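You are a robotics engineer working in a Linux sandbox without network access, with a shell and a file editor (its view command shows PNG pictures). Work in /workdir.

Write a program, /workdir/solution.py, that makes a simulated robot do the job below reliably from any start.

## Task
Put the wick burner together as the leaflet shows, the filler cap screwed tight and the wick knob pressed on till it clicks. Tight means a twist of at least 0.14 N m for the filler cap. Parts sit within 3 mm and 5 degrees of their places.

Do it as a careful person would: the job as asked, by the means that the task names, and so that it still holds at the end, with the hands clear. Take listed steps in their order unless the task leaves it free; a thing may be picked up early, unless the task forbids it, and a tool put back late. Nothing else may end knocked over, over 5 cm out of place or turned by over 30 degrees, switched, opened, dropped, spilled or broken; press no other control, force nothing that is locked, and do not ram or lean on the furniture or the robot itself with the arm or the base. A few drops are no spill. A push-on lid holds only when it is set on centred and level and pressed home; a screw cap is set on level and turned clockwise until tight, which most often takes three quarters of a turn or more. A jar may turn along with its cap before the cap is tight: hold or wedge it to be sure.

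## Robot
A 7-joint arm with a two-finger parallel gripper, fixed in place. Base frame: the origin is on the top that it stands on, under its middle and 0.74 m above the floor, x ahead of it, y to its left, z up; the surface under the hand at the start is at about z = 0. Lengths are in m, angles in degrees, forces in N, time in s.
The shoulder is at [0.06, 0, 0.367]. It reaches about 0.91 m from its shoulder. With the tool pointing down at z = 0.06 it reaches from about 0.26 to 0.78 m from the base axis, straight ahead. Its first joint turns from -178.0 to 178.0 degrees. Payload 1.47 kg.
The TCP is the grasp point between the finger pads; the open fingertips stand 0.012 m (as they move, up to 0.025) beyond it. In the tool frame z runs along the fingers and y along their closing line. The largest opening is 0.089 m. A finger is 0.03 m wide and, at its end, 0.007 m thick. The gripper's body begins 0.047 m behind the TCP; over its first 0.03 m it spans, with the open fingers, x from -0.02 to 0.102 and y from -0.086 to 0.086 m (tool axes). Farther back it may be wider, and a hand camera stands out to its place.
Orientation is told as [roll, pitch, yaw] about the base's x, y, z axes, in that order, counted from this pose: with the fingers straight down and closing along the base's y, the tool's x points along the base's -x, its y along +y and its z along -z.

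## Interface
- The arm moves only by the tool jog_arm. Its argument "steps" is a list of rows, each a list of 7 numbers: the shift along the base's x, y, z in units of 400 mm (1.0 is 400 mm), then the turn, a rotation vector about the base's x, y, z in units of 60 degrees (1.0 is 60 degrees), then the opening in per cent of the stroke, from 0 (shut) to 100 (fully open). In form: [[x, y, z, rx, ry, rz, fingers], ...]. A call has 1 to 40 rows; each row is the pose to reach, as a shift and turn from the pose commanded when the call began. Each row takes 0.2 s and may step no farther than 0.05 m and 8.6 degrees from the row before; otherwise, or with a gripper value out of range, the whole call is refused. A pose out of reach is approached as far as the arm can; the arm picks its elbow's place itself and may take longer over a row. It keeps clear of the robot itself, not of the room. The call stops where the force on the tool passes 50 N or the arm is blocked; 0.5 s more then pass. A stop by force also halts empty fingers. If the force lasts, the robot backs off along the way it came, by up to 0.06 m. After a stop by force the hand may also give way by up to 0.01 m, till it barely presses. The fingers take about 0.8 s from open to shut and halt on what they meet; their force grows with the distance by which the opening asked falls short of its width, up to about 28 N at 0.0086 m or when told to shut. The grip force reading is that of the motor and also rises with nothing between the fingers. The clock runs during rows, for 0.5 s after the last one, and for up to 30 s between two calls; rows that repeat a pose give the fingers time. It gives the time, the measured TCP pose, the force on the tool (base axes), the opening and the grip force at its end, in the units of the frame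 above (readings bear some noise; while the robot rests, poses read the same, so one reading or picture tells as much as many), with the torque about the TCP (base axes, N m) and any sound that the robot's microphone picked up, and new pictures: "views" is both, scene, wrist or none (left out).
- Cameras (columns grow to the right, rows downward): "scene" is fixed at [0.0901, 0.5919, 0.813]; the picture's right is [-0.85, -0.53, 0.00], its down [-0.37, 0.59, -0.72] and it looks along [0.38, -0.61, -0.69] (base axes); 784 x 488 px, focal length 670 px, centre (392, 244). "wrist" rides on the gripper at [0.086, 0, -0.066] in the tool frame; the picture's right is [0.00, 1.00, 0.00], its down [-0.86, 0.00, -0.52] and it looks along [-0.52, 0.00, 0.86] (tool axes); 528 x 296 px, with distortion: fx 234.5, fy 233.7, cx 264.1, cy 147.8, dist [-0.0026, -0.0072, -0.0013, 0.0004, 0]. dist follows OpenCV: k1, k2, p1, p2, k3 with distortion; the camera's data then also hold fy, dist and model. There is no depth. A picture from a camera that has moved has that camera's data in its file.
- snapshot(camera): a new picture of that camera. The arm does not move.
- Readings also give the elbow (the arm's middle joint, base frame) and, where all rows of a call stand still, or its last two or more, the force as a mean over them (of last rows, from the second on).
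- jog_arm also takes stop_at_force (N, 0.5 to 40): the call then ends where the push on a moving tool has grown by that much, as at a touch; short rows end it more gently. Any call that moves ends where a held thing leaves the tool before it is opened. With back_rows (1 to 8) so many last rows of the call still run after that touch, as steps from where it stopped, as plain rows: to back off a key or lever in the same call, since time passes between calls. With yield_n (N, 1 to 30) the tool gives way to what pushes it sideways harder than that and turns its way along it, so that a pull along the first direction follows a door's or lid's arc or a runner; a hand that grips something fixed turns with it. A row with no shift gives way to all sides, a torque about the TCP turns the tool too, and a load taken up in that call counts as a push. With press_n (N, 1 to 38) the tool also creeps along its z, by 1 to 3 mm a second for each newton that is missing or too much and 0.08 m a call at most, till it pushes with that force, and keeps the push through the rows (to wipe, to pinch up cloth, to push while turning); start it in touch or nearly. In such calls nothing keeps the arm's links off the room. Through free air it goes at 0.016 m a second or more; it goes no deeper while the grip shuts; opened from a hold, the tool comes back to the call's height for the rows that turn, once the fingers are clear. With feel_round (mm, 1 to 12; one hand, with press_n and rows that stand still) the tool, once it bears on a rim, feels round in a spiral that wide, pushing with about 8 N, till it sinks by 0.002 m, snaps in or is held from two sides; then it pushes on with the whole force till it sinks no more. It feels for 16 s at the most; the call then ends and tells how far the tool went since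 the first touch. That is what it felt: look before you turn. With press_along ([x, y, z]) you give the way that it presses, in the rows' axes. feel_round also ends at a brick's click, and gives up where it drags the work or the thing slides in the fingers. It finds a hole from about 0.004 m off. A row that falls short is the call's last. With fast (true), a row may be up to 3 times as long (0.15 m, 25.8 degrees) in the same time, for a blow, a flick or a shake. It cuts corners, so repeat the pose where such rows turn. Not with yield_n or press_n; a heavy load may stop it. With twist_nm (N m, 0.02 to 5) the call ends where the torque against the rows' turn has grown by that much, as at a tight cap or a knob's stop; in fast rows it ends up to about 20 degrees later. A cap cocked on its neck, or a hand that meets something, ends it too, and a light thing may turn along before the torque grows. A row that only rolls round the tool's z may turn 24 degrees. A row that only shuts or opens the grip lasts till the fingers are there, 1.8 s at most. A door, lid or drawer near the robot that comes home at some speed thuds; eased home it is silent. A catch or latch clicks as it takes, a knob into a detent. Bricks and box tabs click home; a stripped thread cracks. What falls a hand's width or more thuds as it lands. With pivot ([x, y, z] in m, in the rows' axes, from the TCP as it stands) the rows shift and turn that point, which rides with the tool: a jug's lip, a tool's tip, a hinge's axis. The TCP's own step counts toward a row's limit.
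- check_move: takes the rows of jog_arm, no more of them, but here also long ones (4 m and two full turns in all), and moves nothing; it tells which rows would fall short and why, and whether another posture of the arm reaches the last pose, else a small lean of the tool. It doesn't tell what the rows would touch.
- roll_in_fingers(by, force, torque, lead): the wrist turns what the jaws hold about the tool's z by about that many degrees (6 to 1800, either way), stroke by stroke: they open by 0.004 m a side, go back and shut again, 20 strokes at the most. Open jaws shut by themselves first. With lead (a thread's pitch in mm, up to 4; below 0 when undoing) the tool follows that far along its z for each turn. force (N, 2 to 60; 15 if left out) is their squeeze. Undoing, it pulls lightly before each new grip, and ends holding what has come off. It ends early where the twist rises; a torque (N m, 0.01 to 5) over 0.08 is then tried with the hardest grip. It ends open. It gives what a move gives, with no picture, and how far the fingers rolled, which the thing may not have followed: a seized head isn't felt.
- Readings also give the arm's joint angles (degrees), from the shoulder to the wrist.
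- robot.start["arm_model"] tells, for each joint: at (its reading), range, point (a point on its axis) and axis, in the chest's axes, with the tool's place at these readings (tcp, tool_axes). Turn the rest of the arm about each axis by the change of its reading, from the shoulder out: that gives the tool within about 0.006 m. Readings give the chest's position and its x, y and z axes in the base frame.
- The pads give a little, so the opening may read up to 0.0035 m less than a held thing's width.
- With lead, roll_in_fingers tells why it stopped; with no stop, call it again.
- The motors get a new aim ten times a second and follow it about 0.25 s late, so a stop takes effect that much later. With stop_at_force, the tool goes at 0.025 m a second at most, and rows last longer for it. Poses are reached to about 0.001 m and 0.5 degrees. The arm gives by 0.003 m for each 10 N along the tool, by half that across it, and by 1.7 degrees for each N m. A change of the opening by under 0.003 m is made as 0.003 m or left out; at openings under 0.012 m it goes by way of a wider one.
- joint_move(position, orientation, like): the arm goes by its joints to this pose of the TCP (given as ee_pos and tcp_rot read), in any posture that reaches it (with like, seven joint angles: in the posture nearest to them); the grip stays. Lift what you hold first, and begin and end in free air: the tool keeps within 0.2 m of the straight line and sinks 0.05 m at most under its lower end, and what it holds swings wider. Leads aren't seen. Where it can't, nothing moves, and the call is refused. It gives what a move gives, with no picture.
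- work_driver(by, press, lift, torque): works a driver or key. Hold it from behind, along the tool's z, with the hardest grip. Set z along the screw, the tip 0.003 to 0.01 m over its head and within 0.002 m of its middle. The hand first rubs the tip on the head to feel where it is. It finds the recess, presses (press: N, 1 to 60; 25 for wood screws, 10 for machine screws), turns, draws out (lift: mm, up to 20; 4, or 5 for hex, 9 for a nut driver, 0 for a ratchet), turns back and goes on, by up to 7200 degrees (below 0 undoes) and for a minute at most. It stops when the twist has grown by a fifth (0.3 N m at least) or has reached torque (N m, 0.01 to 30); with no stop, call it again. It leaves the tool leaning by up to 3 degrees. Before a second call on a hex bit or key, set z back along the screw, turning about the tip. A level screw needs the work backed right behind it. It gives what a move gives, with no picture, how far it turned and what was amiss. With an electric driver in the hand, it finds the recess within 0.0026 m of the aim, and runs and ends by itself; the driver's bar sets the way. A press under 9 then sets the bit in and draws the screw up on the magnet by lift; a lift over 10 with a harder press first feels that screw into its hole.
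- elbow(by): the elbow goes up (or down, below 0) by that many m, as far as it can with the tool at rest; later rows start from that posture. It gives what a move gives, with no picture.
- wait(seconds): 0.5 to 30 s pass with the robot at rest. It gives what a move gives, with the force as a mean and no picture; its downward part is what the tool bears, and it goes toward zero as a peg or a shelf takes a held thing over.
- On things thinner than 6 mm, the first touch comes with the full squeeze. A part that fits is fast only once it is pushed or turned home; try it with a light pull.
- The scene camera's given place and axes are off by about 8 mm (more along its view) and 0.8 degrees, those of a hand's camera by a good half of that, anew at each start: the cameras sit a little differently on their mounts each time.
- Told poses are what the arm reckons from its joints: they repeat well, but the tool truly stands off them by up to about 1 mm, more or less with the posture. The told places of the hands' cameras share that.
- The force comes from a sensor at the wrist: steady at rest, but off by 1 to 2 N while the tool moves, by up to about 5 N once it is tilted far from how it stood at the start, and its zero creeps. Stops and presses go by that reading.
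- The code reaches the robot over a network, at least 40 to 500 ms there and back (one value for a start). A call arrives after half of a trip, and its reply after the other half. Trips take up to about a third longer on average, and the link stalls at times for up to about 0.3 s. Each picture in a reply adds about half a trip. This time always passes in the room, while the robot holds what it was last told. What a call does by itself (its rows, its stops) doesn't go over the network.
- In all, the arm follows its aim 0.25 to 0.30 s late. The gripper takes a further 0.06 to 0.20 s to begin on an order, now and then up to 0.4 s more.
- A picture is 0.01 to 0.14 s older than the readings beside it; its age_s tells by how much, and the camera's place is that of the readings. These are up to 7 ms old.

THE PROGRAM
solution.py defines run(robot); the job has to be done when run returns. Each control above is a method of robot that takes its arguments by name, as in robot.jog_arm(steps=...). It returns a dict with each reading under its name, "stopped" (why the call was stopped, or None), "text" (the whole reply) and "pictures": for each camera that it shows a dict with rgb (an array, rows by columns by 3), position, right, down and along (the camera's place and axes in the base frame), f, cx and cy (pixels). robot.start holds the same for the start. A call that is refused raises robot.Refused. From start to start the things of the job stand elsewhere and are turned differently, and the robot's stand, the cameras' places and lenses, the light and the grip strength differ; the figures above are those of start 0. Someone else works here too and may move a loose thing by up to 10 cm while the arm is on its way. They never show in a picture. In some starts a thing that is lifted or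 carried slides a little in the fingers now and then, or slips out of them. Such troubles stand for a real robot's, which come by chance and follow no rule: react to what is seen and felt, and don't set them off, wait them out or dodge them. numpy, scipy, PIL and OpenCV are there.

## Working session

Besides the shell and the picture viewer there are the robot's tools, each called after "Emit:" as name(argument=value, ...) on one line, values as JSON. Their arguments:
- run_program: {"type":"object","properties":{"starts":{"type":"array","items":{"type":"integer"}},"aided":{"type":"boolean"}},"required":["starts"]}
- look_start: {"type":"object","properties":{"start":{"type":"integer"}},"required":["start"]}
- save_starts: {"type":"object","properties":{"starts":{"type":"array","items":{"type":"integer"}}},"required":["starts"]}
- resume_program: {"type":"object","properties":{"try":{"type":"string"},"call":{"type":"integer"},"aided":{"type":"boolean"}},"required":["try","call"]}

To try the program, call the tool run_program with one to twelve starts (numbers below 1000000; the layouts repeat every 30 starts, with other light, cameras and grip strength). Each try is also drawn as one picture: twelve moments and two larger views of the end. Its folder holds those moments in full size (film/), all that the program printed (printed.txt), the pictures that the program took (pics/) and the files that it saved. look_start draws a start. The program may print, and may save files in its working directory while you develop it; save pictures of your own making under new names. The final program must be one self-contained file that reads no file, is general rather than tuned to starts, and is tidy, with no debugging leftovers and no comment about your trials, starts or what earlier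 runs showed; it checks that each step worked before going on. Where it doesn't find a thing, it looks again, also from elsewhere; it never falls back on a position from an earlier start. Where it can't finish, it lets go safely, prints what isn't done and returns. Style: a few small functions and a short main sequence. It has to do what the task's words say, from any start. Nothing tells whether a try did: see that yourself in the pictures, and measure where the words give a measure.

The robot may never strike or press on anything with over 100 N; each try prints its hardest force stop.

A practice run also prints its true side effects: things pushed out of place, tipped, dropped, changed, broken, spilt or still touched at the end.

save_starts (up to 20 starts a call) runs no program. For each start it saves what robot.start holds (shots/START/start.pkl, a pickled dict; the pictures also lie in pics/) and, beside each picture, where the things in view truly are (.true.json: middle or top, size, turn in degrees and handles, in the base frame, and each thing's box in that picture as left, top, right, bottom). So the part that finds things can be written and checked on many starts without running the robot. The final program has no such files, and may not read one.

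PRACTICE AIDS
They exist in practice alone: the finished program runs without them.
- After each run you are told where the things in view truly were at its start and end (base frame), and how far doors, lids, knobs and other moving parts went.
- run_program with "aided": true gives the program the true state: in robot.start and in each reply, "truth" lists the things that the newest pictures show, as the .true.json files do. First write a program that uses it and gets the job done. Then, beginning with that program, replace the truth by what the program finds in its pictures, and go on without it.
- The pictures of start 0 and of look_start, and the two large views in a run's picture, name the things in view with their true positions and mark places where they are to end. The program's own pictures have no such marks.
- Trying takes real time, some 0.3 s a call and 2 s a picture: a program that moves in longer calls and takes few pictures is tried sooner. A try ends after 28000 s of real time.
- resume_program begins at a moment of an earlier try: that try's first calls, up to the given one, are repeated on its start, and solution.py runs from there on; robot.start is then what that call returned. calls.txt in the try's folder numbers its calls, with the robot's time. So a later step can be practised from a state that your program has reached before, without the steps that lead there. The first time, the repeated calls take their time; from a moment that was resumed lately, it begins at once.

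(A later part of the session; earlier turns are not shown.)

View /workdir/tmp/a.png

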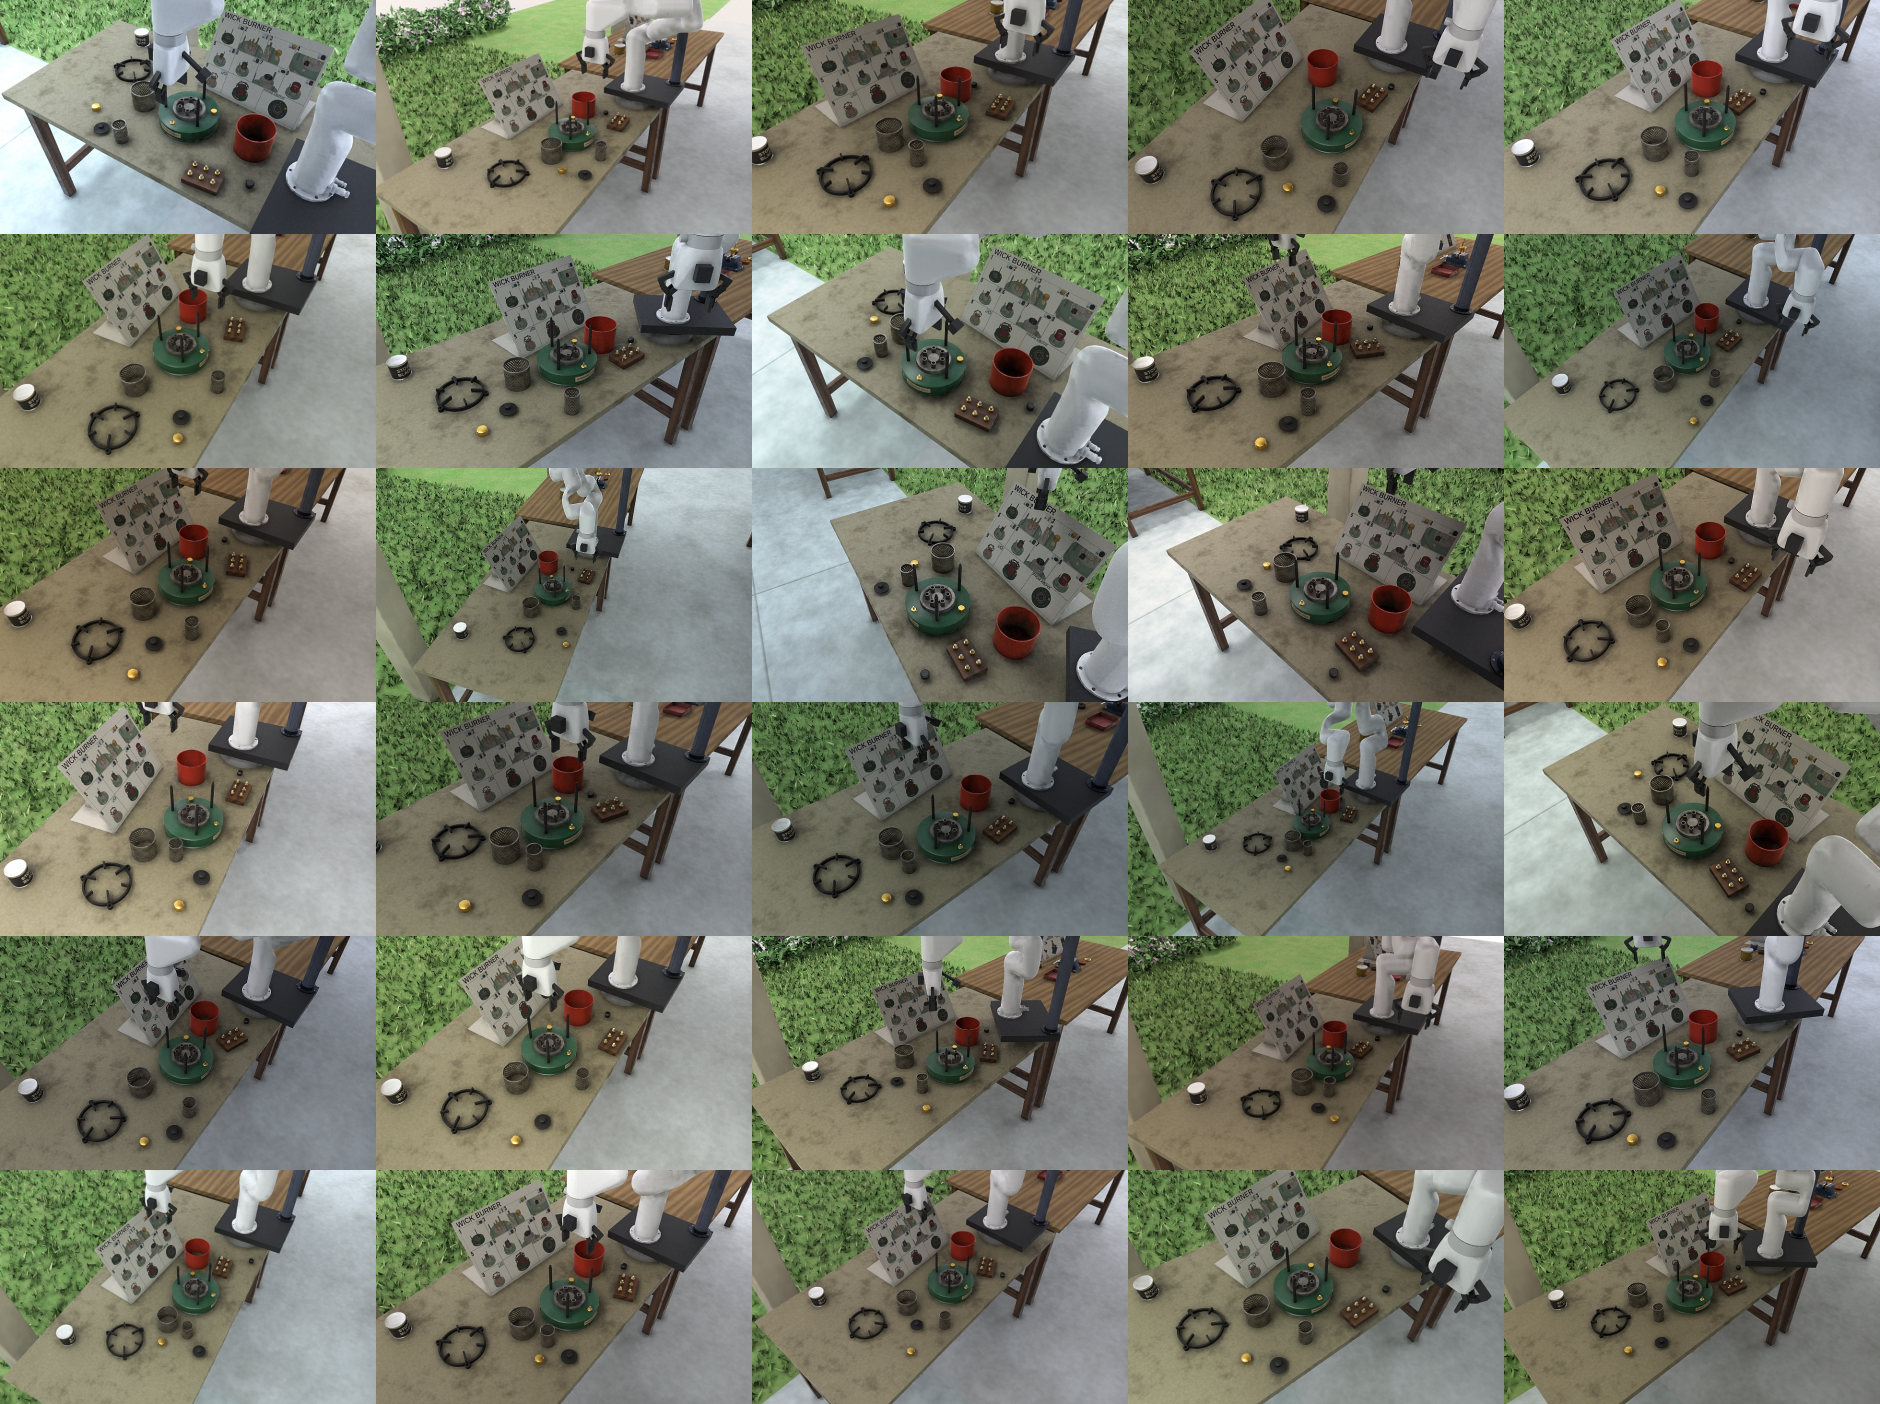

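```bash
cd /workdir && cat build.sh && wc -l dev/*.py && cat dev/p0_head.py dev/p1_shapes.py dev/p1b_parts.py
```

```text
#!/bin/sh
cd /workdir; cat dev/p0_head.py dev/p1_shapes.py dev/p1b_parts.py dev/p2_vision.py dev/p3_arm.py dev/p4_job.py dev/p5_steps.py dev/devlog.py dev/${1:-main}.py > solution.py; python -m pyflakes solution.py 2>/dev/null; python -c "exec(open('/workdir/solution.py').read())"
   42 dev/base.py
   36 dev/devlog.py
   17 dev/e1.py
   17 dev/e10.py
   14 dev/e11.py
   14 dev/e12.py
   26 dev/e2.py
   40 dev/e3.py
   27 dev/e4.py
   25 dev/e5.py
   18 dev/e6.py
   15 dev/e7.py
   22 dev/e8.py
   10 dev/e9.py
   14 dev/main.py
   56 dev/p0_head.py
   74 dev/p1_shapes.py
   64 dev/p1b_parts.py
  179 dev/p2_vision.py
  196 dev/p3_arm.py
  241 dev/p4_job.py
  233 dev/p5_steps.py
 1380 total
"""Assembles the wick burner in the leaflet's order: wicks, filler cap, knob, sleeves, spreader, shield, pan support.

Lengths are in m and angles in degrees. A pose is [x, y, z, rotation vector] in the base frame, with the
origin at the middle of a part's foot. The hand is aimed by its heading (the way its camera sticks out) and
its lean about the closing line (above 0 the camera rises).
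"""
from collections import namedtuple
from contextlib import suppress
from copy import copy

import cv2
import numpy as np
from scipy.optimize import least_squares
from scipy.spatial.transform import Rotation

UP = np.array([0.0, 0.0, 1.0])


class Trouble(Exception):
    """A step did not work."""


def turn(vector):
    return Rotation.from_rotvec(vector, degrees=True).as_matrix()


def angles(matrix):
    return Rotation.from_matrix(matrix).as_rotvec(degrees=True)


def polar(radius, angle, z=0.0):
    angle = np.radians(angle)
    return np.stack(np.broadcast_arrays(radius * np.cos(angle), radius * np.sin(angle), z), -1)


def bearing(vector):
    return np.degrees(np.arctan2(vector[1], vector[0]))


def wrap(angle, period=360):
    return (angle + period / 2) % period - period / 2


def apart(a, b):
    """Level distance."""
    return np.linalg.norm(np.asarray(a)[..., :2] - np.asarray(b)[..., :2], axis=-1)


def upright(point, yaw=0.0):
    return np.array([*point[:3], 0.0, 0.0, yaw])


def placed(points, pose):
    return np.asarray(points) @ turn(pose[3:]).T + pose[:3]


# ---------------------------------------------------------------- the things' shapes

# A solid is an upright cylinder or tube. An edge gives, for a place of the eye, points on it with their directions
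# along it and outward, and the tone of which its inner side has more. A shape is searched for in steps of pitch and,
# over the period in which it repeats itself, of swing.
Solid = namedtuple("Solid", "r z0 z1 at bore", defaults=(np.zeros(3), 0.0))
Shape = namedtuple("Shape", "solids edges pitch period swing", defaults=(0.004, 1, 1))
LIGHT = np.ones(3) / 3
DARK = -LIGHT
BRASS = np.array([0.5, 0.3, -0.8])
STEEL, IRON = LIGHT / 2 - BRASS, DARK / 4 - BRASS
RED = np.array([1.0, -1.0, 0.0])
GREEN = -RED


def rim(r, z, tone, half=0, at=np.zeros(3)):
    """A level circle; half keeps the part that faces the eye (1) or faces away (-1)."""
    outward = polar(1, np.linspace(0, 360, int(16 + 800 * r), endpoint=False))
    points = at + r * outward + z * UP
    along, tones = np.cross(UP, outward), np.tile(tone, (len(points), 1))

    def edge(eye):
        keep = half * ((eye - points) * outward).sum(1) >= 0
        return points[keep], along[keep], outward[keep], tones[keep]
    return edge


def line(start, end, outward, tone):
    count = int(3 + 150 * np.linalg.norm(end - start))
    along = (end - start) / np.linalg.norm(end - start)
    return np.linspace(start, end, count), *(np.tile(v, (count, 1)) for v in (along, outward, tone))


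def face(start, end, height, tone):
    """An upright face on the right of a line. Its lower edge shows if the eye sees the face, else its upper edge."""
    outward = polar(1, bearing(end - start) - 90)
    lower, upper = (line(start + z * UP, end + z * UP, outward, tone) for z in (0, height))
    return lambda eye: lower if (eye - start) @ outward > 0 else upper


def block(length, width, height, tone):
    corners = np.array([(1, 1, 0), (-1, 1, 0), (-1, -1, 0), (1, -1, 0)]) * [length, width, 0] / 2
    return [face(corners[k - 1], corners[k], height, tone) for k in range(4)]


def flanks(r, z0, z1, tone, at=np.zeros(3)):
    """The two lines that bound an upright cylinder."""
    def edge(eye):
        spread = np.degrees(np.arccos(r / max(r, apart(eye, at))))
        sides = polar(1, bearing(eye - at) + np.array([-spread, spread]))
        lines = [line(at + r * side + z0 * UP, at + r * side + z1 * UP, side, tone) for side in sides]
        return [np.concatenate(part)[:None if spread else 0] for part in zip(*lines)]
    return edge


def blade(angle, r0, r1):
    """The two faces of an arm of the pan support."""
    ends, beside = polar(np.array([r0, r1]), angle, 0.0147), polar(0.00275, angle - 90)
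    return [face(*(ends + beside), 0.0106, DARK), face(*(ends[::-1] - beside), 0.0106, DARK)]


def moved(edge, pose):
    axes = turn(pose[3:])

    def moved_edge(eye):
        points, along, outward, tones = edge((eye - pose[:3]) @ axes)
        return points @ axes.T + pose[:3], along @ axes.T, outward @ axes.T, tones
    return moved_edge


def solids_at(shape, pose):
    return [s._replace(at=placed(s.at, pose) * [1, 1, 0], z0=s.z0 + pose[2], z1=s.z1 + pose[2]) for s in shape.solids]


def sleeve(r, bore, height):
    return Shape([Solid(r, 0, height, bore=bore)],
                 [rim(r, height, STEEL), rim(bore, height, DARK - STEEL), flanks(r, 0.01, height - 0.005, DARK),
                  rim(r, 0, DARK, 1)], 0.003)


TUBES, POSTS = polar(0.033, np.arange(30, 360, 60)), polar(0.082, np.arange(60, 360, 120))
NECK, SPINDLE = polar(0.086, 120), polar(0.086, 0)
DRUM = Shape([Solid(0.1046, 0, 0.0492)],
             [rim(0.1056, 0.0492, GREEN, -1), rim(0.1056, 0, GREEN, 1), flanks(0.1056, 0.005, 0.045, GREEN),
              rim(0.0564, 0.06, RED)], 0.012)
TANK = Shape(
    [*DRUM.solids, Solid(0.056, 0, 0.0655, bore=0.0464), Solid(0.0182, 0, 0.068),
     Solid(0.0097, 0, 0.0643, NECK), Solid(0.003, 0, 0.07, SPINDLE),
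     *(Solid(0.008, 0, 0.08, at) for at in TUBES), *(Solid(0.005, 0, 0.172, at) for at in POSTS)],
    [rim(0.1056, 0.0492, GREEN, -1), rim(0.0564, 0.0655, RED, -1), rim(0.0464, 0.0655, DARK, -1),
     rim(0.0182, 0.068, LIGHT), rim(0.0097, 0.0643, BRASS, -1, NECK), rim(0.0091, 0.0562, BRASS, 0, SPINDLE),
     *(rim(r, 0.08, tone, 0, at) for at in TUBES for r, tone in ((0.008, LIGHT), (0.005, DARK))),
     *(flanks(0.0049, 0.06, 0.155, DARK, at) for at in POSTS)], 0.005, 360, 360)

HOLES = np.array([(x, y, 0.004) for y in (-0.018, 0.018) for x in (-0.036, 0, 0.036)])
HOLDER = Shape([Solid(0.027, 0, 0.021, at * [1, 1, 0]) for at in HOLES],
               block(0.112, 0.076, 0.022, RED), 0.008, 180, 15)

SLOPE = np.array([0.0295, 0, 0.1325, 0, 63.2, 0])
DRAWINGS = [(-0.069, -0.157, 0.023), (0.023, -0.155, 0.025), (0.02, -0.053, 0.025), (0.015, 0.146, 0.027),
            (0.106, -0.154, 0.024), (0.1, -0.026, 0.034), (0.099, 0.126, 0.035)]
SHEET = Shape([], [moved(edge, SLOPE) for edge in block(0.297, 0.42, 0, STEEL)
                   + [rim(r, 0, DARK, 0, np.array([x, y, 0])) for x, y, r in DRAWINGS]], 0.02, 360, 15)
LEAFLET = Shape([Solid(0.04, 0, z, np.array([0.064 - z / 2, y, 0]))
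                 for y in np.linspace(-0.18, 0.18, 10) for z in np.linspace(0.04, 0.26, 6)], [])

WICK = Shape([Solid(0.0068, 0.018, 0.0316), Solid(0.0039, 0.03, 0.042)],
             [rim(0.0068, 0.0316, BRASS, -1), flanks(0.0068, 0.02, 0.0306, BRASS), rim(0.0068, 0.018, BRASS, 1),
              rim(0.0039, 0.0415, LIGHT, -1), flanks(0.0039, 0.034, 0.041, LIGHT)], 0.002)
CAP = Shape([Solid(0.0146, 0, 0.017)],
            [rim(0.0146, 0.017, BRASS, -1), rim(0.0146, 0.001, BRASS, 1), flanks(0.0146, 0.002, 0.015, BRASS)])
KNOB = Shape([Solid(0.0128, 0, 0.018), Solid(0.011, 0, 0.021)],
             [rim(0.0125, 0.0185, IRON, -1), rim(0.0128, 0.003, IRON, 1), flanks(0.0128, 0.008, 0.017, IRON)])
SPREADER = Shape([Solid(0.0271, 0.0052, 0.0088), Solid(0.0105, 0.01, 0.024)],
                 [rim(0.0271, 0.0088, IRON, -1), rim(0.0271, 0.0052, IRON, 1)])
SHIELD = Shape([Solid(0.0619, 0, 0.098, bore=0.0586)],
               [rim(0.0619, 0.098, RED, -1), flanks(0.0613, 0.005, 0.093, RED), rim(0.0619, 0, RED, 1)], 0.008)
SUPPORT = Shape(
    [Solid(0.0762, 0, 0.0112, bore=0.0698), *(Solid(0.0086, 0, 0.012, at) for at in POSTS)],
    [rim(0.0762, 0.0112, DARK, -1), rim(0.0762, 0, DARK, 1), rim(0.0698, 0.0112, LIGHT, 1), rim(0.0698, 0, LIGHT, -1),
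     *(edge for angle in range(0, 360, 60) for edge in blade(angle, 0.041 if angle % 120 else 0.054, 0.066)),
     *(rim(0.0086, 0.012, DARK, -1, at) for at in POSTS)], 0.005, 120, 120)

# A part is gripped with the fingertips at height tip, across its middle or at its wall, which has that radius, in
# any of the directions that are step apart. Its foot meets the tank at height entry and goes on down to its seat.
Part = namedtuple("Part", "shape tip width wall seat entry step", defaults=[10])
PARTS = {
    **{f"wick {k + 1}": Part(WICK, 0.020, 0.014, 0, at + 0.06 * UP, 0.08) for k, at in enumerate(TUBES)},
    "filler cap": Part(CAP, 0.003, 0.030, 0, NECK + 0.059 * UP, 0.0643),
    "wick knob": Part(KNOB, 0.004, 0.026, 0, SPINDLE + 0.059 * UP, 0.07),
    "narrow sleeve": Part(sleeve(0.0241, 0.0208, 0.072), 0.052, 0.048, 0, 0.058 * UP, 0.094),
    "wide sleeve": Part(sleeve(0.0446, 0.0413, 0.0776), 0.061, 0.006, 0.0416, 0.058 * UP, 0.094),
    "flame spreader": Part(SPREADER, 0.015, 0.021, 0, 0.123 * UP, 0.13),
    "wind shield": Part(SHIELD, 0.081, 0.005, 0.0593, 0.052 * UP, 0.0655),
    "pan support": Part(SUPPORT, 0.004, 0.026, 0.0627, 0.16 * UP, 0.172, 120),
}
```

```bash
cd /workdir && cat dev/p2_vision.py dev/p3_arm.py
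```

```text
# ---------------------------------------------------------------- seeing

def sample(image, pixels, mode):
    if not pixels.size:
        return np.zeros(pixels.shape[:2] + image.shape[2:])
    return cv2.remap(image, pixels.astype(np.float32), None, mode, borderMode=cv2.BORDER_REPLICATE)


class Shot:
    """A picture with its camera. mount is the camera's true offset: shift and turn in its own axes."""

    def __init__(self, picture, mount=np.zeros(6), masked=()):
        self.data, self.mount = picture, mount
        self.rgb = cv2.GaussianBlur(picture["rgb"].astype(np.float32), (0, 0), 0.6)
        self.free = np.zeros(self.rgb.shape[:2], np.uint8)
        self.free[3:-3, 3:-3] = 1
        for corners in masked:
            self.mask(corners)

    def mask(self, corners):
        hull = cv2.convexHull(np.int32(self.project(corners).round()))
        cv2.fillConvexPoly(self.free, hull, 0)
        cv2.polylines(self.free, [hull], True, 0, 5)

    def without(self, solids, pose=np.zeros(6)):
        """A copy in which what the solids cover is masked."""
        shot, around = copy(self), np.arange(0, 360, 15)
        shot.free = self.free.copy()
        for s in solids:
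            for sector in around[:, None] + [0, 15] if s.bore else [around]:
                corners = np.vstack([polar(r, sector, z) for r in (s.bore, s.r) for z in (s.z0, s.z1)])
                shot.mask(placed(s.at + corners, pose))
        return shot

    def camera(self, mount=None):
        mount = self.mount if mount is None else mount
        axes = np.array([self.data[k] for k in ("right", "down", "along")]).T
        return self.data["position"] + axes @ mount[:3], axes @ turn(mount[3:])

    def project(self, points, mount=None):
        eye, axes = self.camera(mount)
        seen = (points - eye) @ axes
        x, y = np.moveaxis(np.clip(seen[..., :2] / np.maximum(seen[..., 2:], 1e-3), -1.6, 1.6), -1, 0)
        k1, k2, p1, p2, k3 = self.data.get("dist", np.zeros(5))
        r2 = x * x + y * y
        gain = 1 + r2 * (k1 + r2 * (k2 + r2 * k3))
        column = self.data["f"] * (x * gain + 2 * p1 * x * y + p2 * (r2 + 2 * x * x))
        row = self.data.get("fy", self.data["f"]) * (y * gain + p1 * (r2 + 2 * y * y) + 2 * p2 * x * y)
        return np.stack([column + self.data["cx"], row + self.data["cy"]], -1)

    def colour(self, pixels):
        return sample(self.rgb, pixels, cv2.INTER_LINEAR)

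    def hue(self, pixels):
        colour = np.log(self.colour(pixels) + 8)
        return colour - colour.mean(-1, keepdims=True)

    def shows(self, pixels):
        return sample(self.free, pixels, cv2.INTER_NEAREST) > 0

    def covers(self, points):
        """Whether the points lie in the picture or near it."""
        return (np.abs(self.project(points) / self.free.shape[::-1] - 0.5) < 0.68).all(-1)

    def contrast(self, pixels, normals, tones, width):
        """How much more of its tone the inner side of each edge has, from -1 to 1."""
        step = np.log((self.colour(pixels - width * normals) + 8) / (self.colour(pixels + width * normals) + 8))
        return np.tanh((step * tones).sum(-1) / 0.15)


def hidden(points, eye, solids, margin=-3e-4):
    """Which points any of the solids, grown by the margin, hides from the eye."""
    if not solids:
        return np.zeros(len(points), bool)
    r, z0, z1, at, bore = (np.array(values) for values in zip(*solids))
    start, ray = points[:, None] - at, (eye - points)[:, None]
    low, high = np.sort([(z - start[..., 2]) / ray[..., 2] for z in (z0 - margin, z1 + margin)], 0).clip(0, 1)
    nearest = (-(start * ray)[..., :2].sum(-1) / (ray[..., :2] ** 2).sum(-1)).clip(low, high)
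    least, *ends = (apart(start, -along[..., None] * ray) for along in (nearest, low, high))
    return ((high > low) & (least < r + margin) & (np.maximum(*ends) > bore - margin)).any(1)


def outline(shape, pose, shot):
    """The edges that a shot shows of a shape: points in the shape's frame, outward normals in the picture, tones."""
    eye = (shot.camera()[0] - pose[:3]) @ turn(pose[3:])
    points, along, outward, tones = (np.concatenate(part) for part in zip(*(edge(eye) for edge in shape.edges)))
    pixels, ahead, beside = (shot.project(placed(points + 1e-4 * d, pose)) for d in (0, along, outward))
    normals = (ahead - pixels)[:, ::-1] * [1, -1]
    normals *= np.sign(((beside - pixels) * normals).sum(1, keepdims=True))
    normals /= np.linalg.norm(normals, axis=1, keepdims=True) + 1e-12
    clear = ~hidden(points + 0.001 * (eye - points) / np.linalg.norm(eye), eye, shape.solids)
    return points[clear], normals[clear], tones[clear]


def match(shape, pose, shots, shifts=np.zeros((1, 3)), slack=0.0):
    """How well the shape's edges show, up to 1, at each shift from the pose, if they may be off by slack."""
    total, weight = np.zeros((2, len(shifts)))
    for shot in shots:
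        if shot.covers(pose[:3] + shifts).any():
            points, normals, tones = outline(shape, pose, shot)
            pixels = shot.project(placed(points, pose) + shifts[:, None])
            shown = shot.shows(pixels) / max(len(points), 1)
            width = 1.2 + slack * shot.data["f"] / np.linalg.norm(shot.camera()[0] - pose[:3])
            total += (shot.contrast(pixels, normals, tones, width) * shown).sum(1)
            weight += shown.sum(1)
    return total / (weight + 0.2)


def search(shape, shots, middle, span, step, yaws, merit=lambda places: 1):
    """Upright poses within span of middle at which the shape shows well, the best first. merit weighs places."""
    def grid(count, pitch):
        ticks = (np.arange(count) - (count - 1) / 2) * pitch
        return np.array([(x, y, 0) for x in ticks for y in ticks])

    tiles = int(np.ceil(span / min(15 * step, 0.1)))
    count = int(np.ceil(2 * span / step / tiles))
    shifts, found = grid(count, step), []
    for tile in middle[:3] + grid(tiles, count * step):
        weights = merit(tile + shifts)
        for yaw in yaws if np.max(weights) > 0.3 else ():
            scores = weights * match(shape, upright(tile, yaw), shots, shifts, 0.4 * step)
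            found.append((scores.max(), upright(tile + shifts[scores.argmax()], yaw)))
    return [pose for _, pose in sorted(found, key=lambda entry: -entry[0])]


def trace(shape, pose, shot, reach):
    """Pairs points of the shape's outline with the nearest fitting edge pixels within reach."""
    points, normals, tones = outline(shape, pose, shot)
    offsets = np.arange(-reach, reach + 0.1, 0.25)
    across = normals[:, None]
    pixels = shot.project(placed(points, pose))[:, None] + offsets[:, None] * across
    slope = np.linalg.norm(shot.colour(pixels - 0.6 * across) - shot.colour(pixels + 0.6 * across), axis=-1)
    peak = (slope[:, 1:-1] >= slope[:, :-2]) & (slope[:, 1:-1] > slope[:, 2:])
    fitting = shot.contrast(pixels, across, tones[:, None], 1.0) > 0.25
    merit = (slope * fitting * shot.shows(pixels) / (1 + (offsets / reach) ** 2))[:, 1:-1] * peak
    each, best = np.arange(len(points)), merit.argmax(1) + 1
    before, top, after = (slope[each, best + k] for k in (-1, 0, 1))
    nudge = 0.125 * (after - before) / np.maximum(2 * top - before - after, 1e-6)
    good = merit.max(1) > 3
    return points[good], normals[good], (pixels[each, best] + nudge[:, None] * normals)[good]


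def refine(shape, pose, shots, freedom, reaches=(4, 2.5, 1.5, 1.5)):
    """Fits the pose to the pictures. Each row of freedom is a way in which it may differ, at its likely size."""
    def changed(x):
        change = x @ freedom
        return np.r_[pose[:3] + change[:3], angles(turn(change[3:]) @ turn(pose[3:]))]

    def misfit(x):
        return np.concatenate([((shot.project(placed(points, changed(x))) - pixels) * normals).sum(1)
                               for shot, (points, normals, pixels) in zip(shots, pairs)] + [0.5 * x])

    x = np.zeros(len(freedom))
    for reach in reaches:
        pairs = [trace(shape, changed(x), shot, reach) for shot in shots]
        x = least_squares(misfit, x, loss="soft_l1", f_scale=0.2 * reach, xtol=1e-4).x
    return changed(x)


LEVEL = np.diag([0.01, 0.01, 0, 0, 0, 5])[[0, 1, 5]]
LOOSE = np.diag([0.01, 0.01, 0.01, 2, 2, 5])


def spot(shape, shots, near, span, swing=0):
    """The match and the upright pose of a shape whose pose is nearly known."""
    yaws = near[5] + 4 * np.arange(-int(swing / 4), int(swing / 4) + 1)
    pose = refine(shape, search(shape, shots, near, span, 0.002, yaws)[0], shots, LEVEL)
    return match(shape, pose, shots)[0], pose


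def find(shape, shots, near, span, merit=lambda places: 1, swing=180):
    """The match and the upright pose of a shape within span of a place and within swing of its turn."""
    yaws = [near[5] + yaw for yaw in range(0, shape.period, shape.swing) if abs(wrap(yaw, shape.period)) <= swing]
    found = [spot(shape, shots, pose, shape.pitch, min(swing, 0.6 * shape.swing))
             for pose in search(shape, shots, near, span, shape.pitch, yaws, merit)[:4]]
    return max([(score * np.max(merit(pose[None, :3])), pose) for score, pose in found],
               key=lambda entry: entry[0], default=(0, near))


# ---------------------------------------------------------------- the arm

STROKE = 0.089
HIGH = 0.30
SHOULDER = np.array([0.06, 0.0, 0.367])
PLINTH = Solid(0.07, 0, 0.3, SHOULDER * [1, 1, 0])
LENS, GAZE = np.array([0.086, 0.0, -0.066]), np.array([-0.423, 0.0, 0.906])
# Boxes (low corner, high corner) in the tool frame round the camera, its bracket, the palm, its plug and the wrist.
BODY = [([0.066, -0.018, -0.092], [0.104, 0.018, -0.046]), ([0.030, -0.010, -0.135], [0.080, 0.010, -0.070]),
        ([-0.030, -0.058, -0.170], [0.030, 0.058, -0.062]), ([-0.062, -0.020, -0.170], [0.042, 0.020, -0.080]),
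        ([-0.055, -0.055, -0.330], [0.055, 0.055, -0.170])]


def attitude(heading, lean=0.0):
    """The tool's axes, as columns."""
    return turn(heading * UP) @ np.diag([1.0, -1.0, -1.0]) @ turn([0, lean, 0])


def heading_of(axes):
    return bearing(axes[:, 1]) + 90


def lean_of(axes):
    return np.degrees(np.arccos(min(1, -axes[2, 2])))


def way_up(axes):
    """The hand's way out for each unit of height: straight up, and backwards too if it leans far."""
    return UP - axes[:, 2] * [1, 1, 0] * (lean_of(axes) > 20)


def outward_of(tcp, axes):
    """The bearing of the wrist from the shoulder."""
    return bearing(tcp - 0.27 * axes[:, 2] - SHOULDER)


def twist_of(tcp, axes):
    """About how far the last joint is from its mid range."""
    return wrap(heading_of(axes) - outward_of(tcp, axes))


def posture(tcp, axes):
    """The bends of the shoulder, the elbow and the wrist at a hand pose, elbow on top, and points along the forearm."""
    side = polar(1, outward_of(tcp, axes) + 90)
    offset = np.cross(axes[:, 2], side)
    wrist = tcp - 0.247 * axes[:, 2] - 0.076 * offset / np.linalg.norm(offset) - SHOULDER
    span = np.linalg.norm(wrist)
    cosines = [wrist[2] / span, (span ** 2 - 0.0347) / (0.5954 * span), (span ** 2 - 0.212) / 0.2091]
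    slope, rise, bend = np.degrees(np.arccos(np.clip(cosines, -1, 1)))
    shoulder, elbow = slope - rise - 10.2, bend + 23
    bends = shoulder, elbow, np.degrees(np.arccos(turn((shoulder + elbow) * side) @ UP @ axes[:, 2]))
    return bends, SHOULDER + np.linspace(wrist, 0.2977 * turn((slope - rise) * side) @ UP, 15)


def fingertip(gap):
    """How far the fingers reach beyond the TCP."""
    return np.sqrt(0.055 ** 2 - (gap / 2 - 0.009) ** 2) - 0.030


def finger_boxes(gap):
    """Boxes round both fingers and their links."""
    tip, y = fingertip(gap), gap / 2
    one = [([-0.015, y, tip - 0.018], [0.015, y + 0.007, tip]),
           ([-0.016, y, tip - 0.038], [0.016, y + 0.013, tip - 0.018]),
           ([-0.017, y, tip - 0.052], [0.017, y + 0.028, tip - 0.038]),
           ([-0.020, y, -0.085], [0.020, y + 0.040, tip - 0.052])]
    return [np.array(box) * [1, way, 1] for box in one for way in (1, -1)]


def box_points(box, pitch):
    """Points on a box's faces."""
    ticks = [np.linspace(a, b, 2 + int(abs(b - a) / pitch)) for a, b in zip(*box)]
    points = np.stack(np.meshgrid(*ticks), -1).reshape(-1, 3)
    return points[(points[:, None] == box).any((1, 2))]


def facing(point, heading, lean, distance):
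    """The hand pose from which the camera has a point in clear view above the fingers."""
    axes = attitude(heading, lean)
    return point - axes @ (LENS + distance * GAZE), axes


def in_hand(tcp, axes, pose):
    """A pose in the tool frame."""
    return np.r_[(pose[:3] - tcp) @ axes, angles(axes.T @ turn(pose[3:]))]


def hand_for(hold, pose):
    """The hand pose that puts what it holds at a pose."""
    axes = turn(pose[3:]) @ turn(hold[3:]).T
    return pose[:3] - axes @ hold[:3], axes


class Arm:
    """The robot with its latest readings. hold is the pose in the tool frame of the part that it holds."""

    def __init__(self, robot):
        self.robot, self.reply, self.opening = robot, robot.start, 0.0
        self.mount, self.part, self.hold, self.tried = np.zeros(6), None, None, []

    @property
    def tcp(self):
        return np.array(self.reply["ee_pos"])

    @property
    def axes(self):
        return Rotation.from_euler("xyz", self.reply["tcp_rot"], degrees=True).as_matrix() @ np.diag([-1, 1, -1])

    @property
    def carried(self):
        """The pose of the held part."""
        return np.r_[self.tcp + self.axes @ self.hold[:3], angles(self.axes @ turn(self.hold[3:]))]

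    def path(self, stops, pace, sweep=8.0):
        """Poses through the stops, on arcs round the shoulder, spinning the way round that the last joint allows."""
        tcp, axes, joint, poses = self.tcp, self.axes, self.reply["joint angles"][6], []
        twist = wrap(twist_of(tcp, axes) + joint) - joint
        for end, end_axes in stops:
            swing = wrap(outward_of(end, end_axes) - outward_of(tcp, axes))
            spin = twist_of(end, end_axes) - twist
            spin = wrap(spin) if abs(wrap(spin)) < 20 else spin
            shift = turn(-swing * UP) @ (end - SHOULDER) - (tcp - SHOULDER)
            tilt = angles((turn((swing + spin) * UP) @ axes).T @ end_axes)
            length = np.linalg.norm(shift) + np.radians(abs(swing)) * apart([tcp, end], SHOULDER).max()
            count = int(max(length / pace, (max(abs(spin), abs(swing + spin)) + np.linalg.norm(tilt)) / sweep)) + 1
            poses += [(SHOULDER + turn(s * swing * UP) @ (tcp - SHOULDER + s * shift),
                       turn(s * (swing + spin) * UP) @ axes @ turn(s * tilt)) for s in np.arange(1, count + 1) / count]
            tcp, axes, twist = end, end_axes, twist + spin
        return poses

    def rows(self, poses):
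        opening = 100 * self.opening / STROKE
        return [[*((tcp - self.tcp) / 0.4).tolist(), *(angles(axes @ self.axes.T) / 60).tolist(), opening]
                for tcp, axes in poses]

    def reaches(self, stops):
        text = self.robot.check_move(steps=self.rows(self.path(stops, 0.2, 45)))["text"]
        if "every row is in reach" not in text: note("   ?", text[18:110].replace("\n", " ")) #DBG
        return "every row is in reach" in text

    def jog(self, poses, **feel):
        """Tells whether the hand got through the poses. Only a move that feels its way may be stopped."""
        self.reply = self.robot.jog_arm(steps=self.rows(poses), **feel)
        if self.part and self.reply["finger_gap"] < max(self.part.width - 0.006, 0.0012):
            self.part = None
            raise Trouble("it slipped out of the fingers")
        if self.reply["stopped"] and not feel:
            raise Trouble(self.reply["stopped"])
        return not self.reply["stopped"] and "out of reach" not in self.reply["text"]

    def follow(self, stops, pace=0.035, rest=0, **feel):
        poses = self.path(stops, pace)
        poses += poses[-1:] * rest
        count = 40 if pace < 0.01 else 18
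        return all(self.jog(poses[k:k + count], **feel) for k in range(0, len(poses), count))

    def move(self, tcp, axes=None, **options):
        return self.follow([(tcp, self.axes if axes is None else axes)], **options)

    def stay(self, **feel):
        self.jog([(self.tcp, self.axes)] * 3, **feel)

    def route(self, tcp, axes):
        """Stops that lead to a pose over the top of everything."""
        ends = (self.tcp, self.axes), (tcp, axes)
        return [(point + max(HIGH - point[2], 0) * way_up(axes), axes) for point, axes in ends] + [(tcp, axes)]

    def travel(self, tcp, axes):
        return self.follow(self.route(tcp, axes), rest=1)

    def home(self, outward):
        """Rises and takes up an easy posture, with the elbow on top."""
        tcp, axes = SHOULDER * [1, 1, 0] + polar(0.42, outward, 0.36), attitude(outward)
        if not self.travel(tcp, axes) or np.abs(self.reply["joint angles"][2::2]).max() > 15:
            orientation = Rotation.from_matrix(axes @ np.diag([-1, 1, -1])).as_euler("xyz", degrees=True)
            with suppress(self.robot.Refused):
                self.reply = self.robot.joint_move(position=tcp.tolist(), orientation=orientation.tolist(),
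                                                   like=[float(outward), 0, 0, 115, 0, 65, 0])
            if np.abs(self.reply["joint angles"][2::2]).max() > 15: note("home failed", self.reply["joint angles"]) #DBG

    def set_opening(self, opening):
        self.part, self.opening = None, opening
        self.stay()

    def shot(self, whole=False):
        """A picture from the hand camera, with the fingers masked and, unless whole, what they hold."""
        picture = self.robot.snapshot(camera="wrist")["pictures"]["wrist"]
        fingers = [self.tcp + box_points(box, 1) @ self.axes.T for box in finger_boxes(self.reply["finger_gap"])]
        shot = Shot(picture, self.mount, fingers)
        return shot.without(self.part.shape.solids, self.carried) if self.part and not whole else shot

    def view(self, tcp, axes):
        self.travel(tcp, axes)
        return self.shot()
```

```bash
cd /workdir && cat dev/p4_job.py
```

```text
# ---------------------------------------------------------------- the bench

SEEN = 0.27
HOVER = 0.08
LEANS = (-34, -28, -22, -15, -8, 0, 8, 16, 24, 32, 40)
WICKS = list(PARTS)[:6]


def extent(shape):
    return max(apart(s.at, UP) + s.r for s in shape.solids)


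class Bench:
    """What is known of the table: the things' shapes and poses, pictures of it and its hue."""

    def __init__(self):
        self.shapes = {"tank": TANK, "leaflet": LEAFLET, "wick holder": HOLDER}
        self.shapes.update((name, part.shape) for name, part in PARTS.items())
        self.poses, self.shots, self.hue = {}, [], None

    @property
    def tank(self):
        return self.poses["tank"]

    @property
    def outward(self):
        return bearing(self.tank[:3] - SHOULDER)

    def solids(self, *but):
        return [s for name, pose in self.poses.items() if name not in but for s in solids_at(self.shapes[name], pose)]

    def put(self, name, pose):
        """Notes where a thing is. The wicks that are left go with their holder."""
        self.poses[name] = pose
        for wick, hole in zip(WICKS, HOLES):
            if name == "wick holder" and wick in self.shapes:
                self.poses[wick] = upright(placed(hole, pose))

    def join(self, name, seat):
        """Makes a part one with the tank."""
        solids = solids_at(self.shapes.pop(name), seat)
        self.shapes["tank"] = TANK._replace(solids=self.shapes["tank"].solids + solids)
        del self.poses[name]

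    def bare(self, shots, places, radius):
        """The share of a ring round each place that shows as bare table."""
        bare, shown = 0, 2
        for shot in shots:
            pixels = shot.project(places[:, None] + polar(radius, np.arange(0, 360, 20)))
            bare += (shot.shows(pixels) & (np.linalg.norm(shot.hue(pixels) - self.hue, axis=-1) < 0.08)).sum(1)
            shown += shot.shows(pixels).sum(1)
        return bare / shown

    def seek(self, name, shots, near, span, swing=180):
        """The match and the pose of a thing that stands on the table, in pictures cleared of the other things."""
        def merit(places):
            return (2 * self.bare(shots, places, extent(self.shapes[name]) + 0.015)).clip(0, 1)

        others = [s._replace(r=s.r + 0.002, bore=0) for s in self.solids(name, *WICKS)
                  if apart(s.at, near) < span + 0.35]
        shots = [shot.without(others) for shot in shots]
        return find(self.shapes[name], shots, near, span, merit, swing)


# ---------------------------------------------------------------- choosing where the hand goes

def hand_points(gap):
    return np.vstack([box_points(box, 0.006) for box in finger_boxes(gap)] + [box_points(box, 0.01) for box in BODY])


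def clearance(points, solids, least=0.02):
    """The least distance from the points to the solids, taken as reaching down to the table."""
    low, high = points.min(0), points.max(0)
    for s in solids:
        if s.z1 + least > low[2] and apart(s.at, s.at.clip(low, high)) < s.r + least:
            radius = apart(points, s.at)
            beside = np.maximum(radius - s.r, s.bore - radius) if s.bore else radius - s.r
            least = min(least, np.maximum(beside, points[:, 2] - s.z1).min())
    return least


def strain(tcp, axes, hover):
    """How awkward it is to come down to a hand pose. The arm sways where its shoulder and wrist are both straight."""
    twist, lean = abs(twist_of(tcp, axes)), lean_of(axes)
    shoulder, elbow, wrist = np.transpose([posture(tcp + h * way_up(axes), axes)[0] for h in np.linspace(0, hover, 4)])
    if twist > (155 if lean < 20 else 80) or elbow.min() < 30 or elbow.max() > 174:
        return np.inf
    return lean * (2 + np.sin(np.radians(twist))) + 0.03 * twist + 2 * max(0, 25 - np.hypot(shoulder, wrist).min())


def room_for(hand, tcp, axes, solids):
    """How near the hand's points or the forearm come to the solids or the table."""
    points = tcp + hand @ axes.T
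    forearm = clearance(posture(tcp, axes)[1], solids, 0.08) - 0.06
    return min(clearance(points, solids), forearm, 4 * points[:, 2].min())


def approach(arm, options, gap, solids, hover=0.0):
    """Takes the hand to above the best pose that it reaches: easy, roomy and not yet tried. Returns its number."""
    hand, ranked = hand_points(gap), []
    for number, (tcp, axes) in enumerate(options):
        cost = strain(tcp, axes, hover)
        room = room_for(hand, tcp, axes, solids) if cost < np.inf else 0
        tries = sum(np.linalg.norm(tcp - at) < 0.08 and axes[:, 0] @ way > 0.7 for at, way in arm.tried)
        if room > 0:
            ranked.append((cost + 0.08 / (room + 0.001) + 10 * tries, number))
    for cost, number in sorted(ranked)[:150]:
        tcp, axes = options[number]
        above = tcp + hover * way_up(axes)
        if arm.reaches(arm.route(above, axes) + [(tcp - 0.005 * way_up(axes), axes)]) and arm.travel(above, axes):
            arm.tried.append((tcp, axes[:, 0]))
            note("chose #%d of %d twist %.0f lean %.0f room %.1f posture %s" % (sorted(ranked).index((cost, number)), len(ranked), twist_of(tcp, axes), np.degrees(np.arcsin(axes[2, 0])), 1e3 * room_for(hand, tcp, axes, solids), np.round(posture(tcp, axes)[0])), np.round(arm.reply["joint angles"])) #DBG
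            return number
    raise Trouble("the hand cannot get there")


def grips(part, pose):
    """The hand poses that would grip a part."""
    for around in pose[5] + np.arange(0, 360, part.step):
        for heading in (around - 90, around + 90) if part.wall else (around,):
            for lean in LEANS:
                axes, slope = attitude(heading, lean), np.sin(np.radians(lean))
                ends = polar(part.wall, around, part.tip) + polar(0.012 * slope, heading, 0.015 * abs(slope))
                yield pose[:3] + ends - fingertip(part.width) * axes[:, 2], axes


# ---------------------------------------------------------------- finding the things

def find_tank(arm, rough):
    """Looks for the tank with the hand camera, first at its rough place and then round about."""
    for swing in (0, 30, -30, 60, -60, 90, -90):
        near = SHOULDER * [1, 1, 0] + polar(np.clip(apart(rough, SHOULDER), 0.35, 0.6), bearing(rough - SHOULDER) + swing)
        shot = arm.view(*facing(near, bearing(near - SHOULDER), 10, 0.42))
        _, drum = find(DRUM, [shot], upright(near), 0.25)
        _, tank = find(TANK, [shot], drum, 0.01)
        if match(TANK, refine(TANK, tank, [shot], LOOSE), [shot])[0] > 0.45:
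            return tank
    raise Trouble("the tank is not to be seen")


def calibrate(arm, tank):
    """Finds how the hand camera sits on its mount from views round the tank. Returns the tank's pose."""
    marks = np.vstack([TUBES + 0.08 * UP, POSTS + 0.06 * UP, POSTS + 0.15 * UP])
    outward, views = bearing(tank[:3] - SHOULDER), []

    def misfit(x):
        points = placed(marks, upright([x[0], x[1], 0], x[2]))
        return np.concatenate([(shot.project(points, x[3:]) - pixels).ravel() for shot, pixels in views]
                              + [x[3:6] / 0.003, x[6:] / 0.2])

    for heading, lean in 3 * [(0, 0), (40, 30), (110, 5), (-35, 35), (-100, -5)]:
        arm.robot.tag = "calibrate" #DBG
        shot = arm.view(*facing(tank[:3] + 0.075 * UP, outward + heading, lean, 0.26))
        _, seen = find(TANK, [shot], find(DRUM, [shot], tank, 0.12)[1] * [1, 1, 0, 0, 0, 0] + upright(0 * UP, tank[5]), 0.01, swing=30)
        fit = refine(TANK, seen, [shot], LOOSE, (6, 4, 2.5, 1.5, 1.5))
        note("view %.2f" % match(TANK, fit, [shot])[0], fit) #DBG
        if apart(seen, tank) > 0.012:
            tank, views = seen, []
        if match(TANK, fit, [shot])[0] > 0.5:
            views.append((shot, shot.project(placed(marks, fit))))
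            x = least_squares(misfit, np.r_[tank[[0, 1, 5]], arm.mount]).x
            tank, arm.mount[:] = upright([x[0], x[1], 0], x[2]), x[3:]
        if len(views) == 5:
            note("calibrated", x, np.abs(misfit(x)[:-6]).max()) #DBG
            turned = [upright(tank, tank[5] + yaw) for yaw in (0, 120, 240)]
            return max(turned, key=lambda pose: match(TANK, pose, [shot for shot, _ in views])[0])
    raise Trouble("the tank is not to be made out")


def scan(arm, bench, swing=0):
    """Takes pictures of the whole table."""
    arm.robot.tag = "scan" #DBG
    views = ((-0.24, -75, 8), (-0.24, 75, 8), (0, 0, 20), (0.25, 0, 32), (0.2, -50, 20))
    bench.shots = [arm.view(*facing(bench.tank[:3] + polar(out, bench.outward), bench.outward + heading + swing, lean, 0.45))
                   for out, heading, lean in views]


def look_at(arm, bench, name):
    """A picture of a thing from above, with nothing in the way."""
    point, solids = bench.poses[name][:3], bench.solids(name)
    views = [facing(point, bench.outward + heading, lean, 0.4)
             for heading in range(0, 360, 30) for lean in ((0,) if arm.part else (0, 15, 30))]
    clear = [(tcp, axes) for tcp, axes in views
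             if not hidden(point[None] + 0.025 * UP, tcp + axes @ LENS, solids + [PLINTH], 0.02)[0]] or views
    arm.robot.tag = name + " above" #DBG
    approach(arm, clear, arm.opening, solids)
    return arm.shot()


def locate(arm, bench, name):
    """Finds a thing where it was last seen or, failing that, anywhere on the table. Checks on its neighbours too."""
    swing = 45 if name in bench.poses else 180
    for attempt in range(4):
        if attempt > 1:
            scan(arm, bench, 25 * (-1) ** attempt)
        if attempt > 1 or name not in bench.poses:
            score, pose = bench.seek(name, bench.shots, bench.poses.get(name, bench.tank), 0.55, swing)
            report(arm, name, pose, "scan %.2f" % score) #DBG
            bench.poses[name] = pose
        shot = look_at(arm, bench, name)
        score, pose = bench.seek(name, [shot], bench.poses[name], 0.12, swing)
        report(arm, name, pose, "above %.2f" % score) #DBG
        if score > SEEN:
            bench.put(name, pose)
            return shot
    raise Trouble(f"the {name} is not to be seen")


def check_others(bench, shot, name):
    """Follows any other thing that the picture shows to have left its place."""
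    for other, pose in list(bench.poses.items()):
        if other not in (name, "leaflet", *WICKS) and shot.shows(shot.project(pose[None, None, :3])).all() \
                and match(bench.shapes[other], pose, [shot], slack=0.002)[0] < SEEN / 2:
            score, found = bench.seek(other, [shot], pose, 0.11, 45)
            note("check", other, "%.2f" % score, found - pose) #DBG
            if score > 1.3 * SEEN:
                bench.put(other, found)


def survey(arm):
    """Finds the tank, the leaflet and all the parts."""
    bench, scene = Bench(), Shot(arm.robot.start["pictures"]["scene"])
    _, rough = find(DRUM, [scene], upright(polar(0.35, 0)), 0.72)
    arm.home(np.clip(bearing(rough[:3] - SHOULDER), -90, 90))
    bench.put("tank", calibrate(arm, find_tank(arm, rough[:3])))
    report(arm, "tank", bench.tank, "calibrated") #DBG
    LOG.append(("mount", arm.mount.copy())) #DBG
    scan(arm, bench)
    rings = [shot.project(bench.tank[:3] + polar(0.16, np.arange(0, 360, 3))[None]) for shot in bench.shots]
    bench.hue = np.median(np.vstack([shot.hue(ring)[shot.shows(ring)] for shot, ring in zip(bench.shots, rings)]), 0)
    score, leaflet = find(SHEET, [shot.without(bench.solids()) for shot in bench.shots], bench.tank, 0.5)
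    report(arm, "leaflet", leaflet, "%.2f" % score) #DBG
    if score > SEEN:
        bench.put("leaflet", leaflet)
    for name in ("wind shield", "wick holder", "pan support", "wide sleeve", "narrow sleeve", "flame spreader",
                 "filler cap", "wick knob"):
        arm.tried.clear()
        locate(arm, bench, name)
    return bench
```

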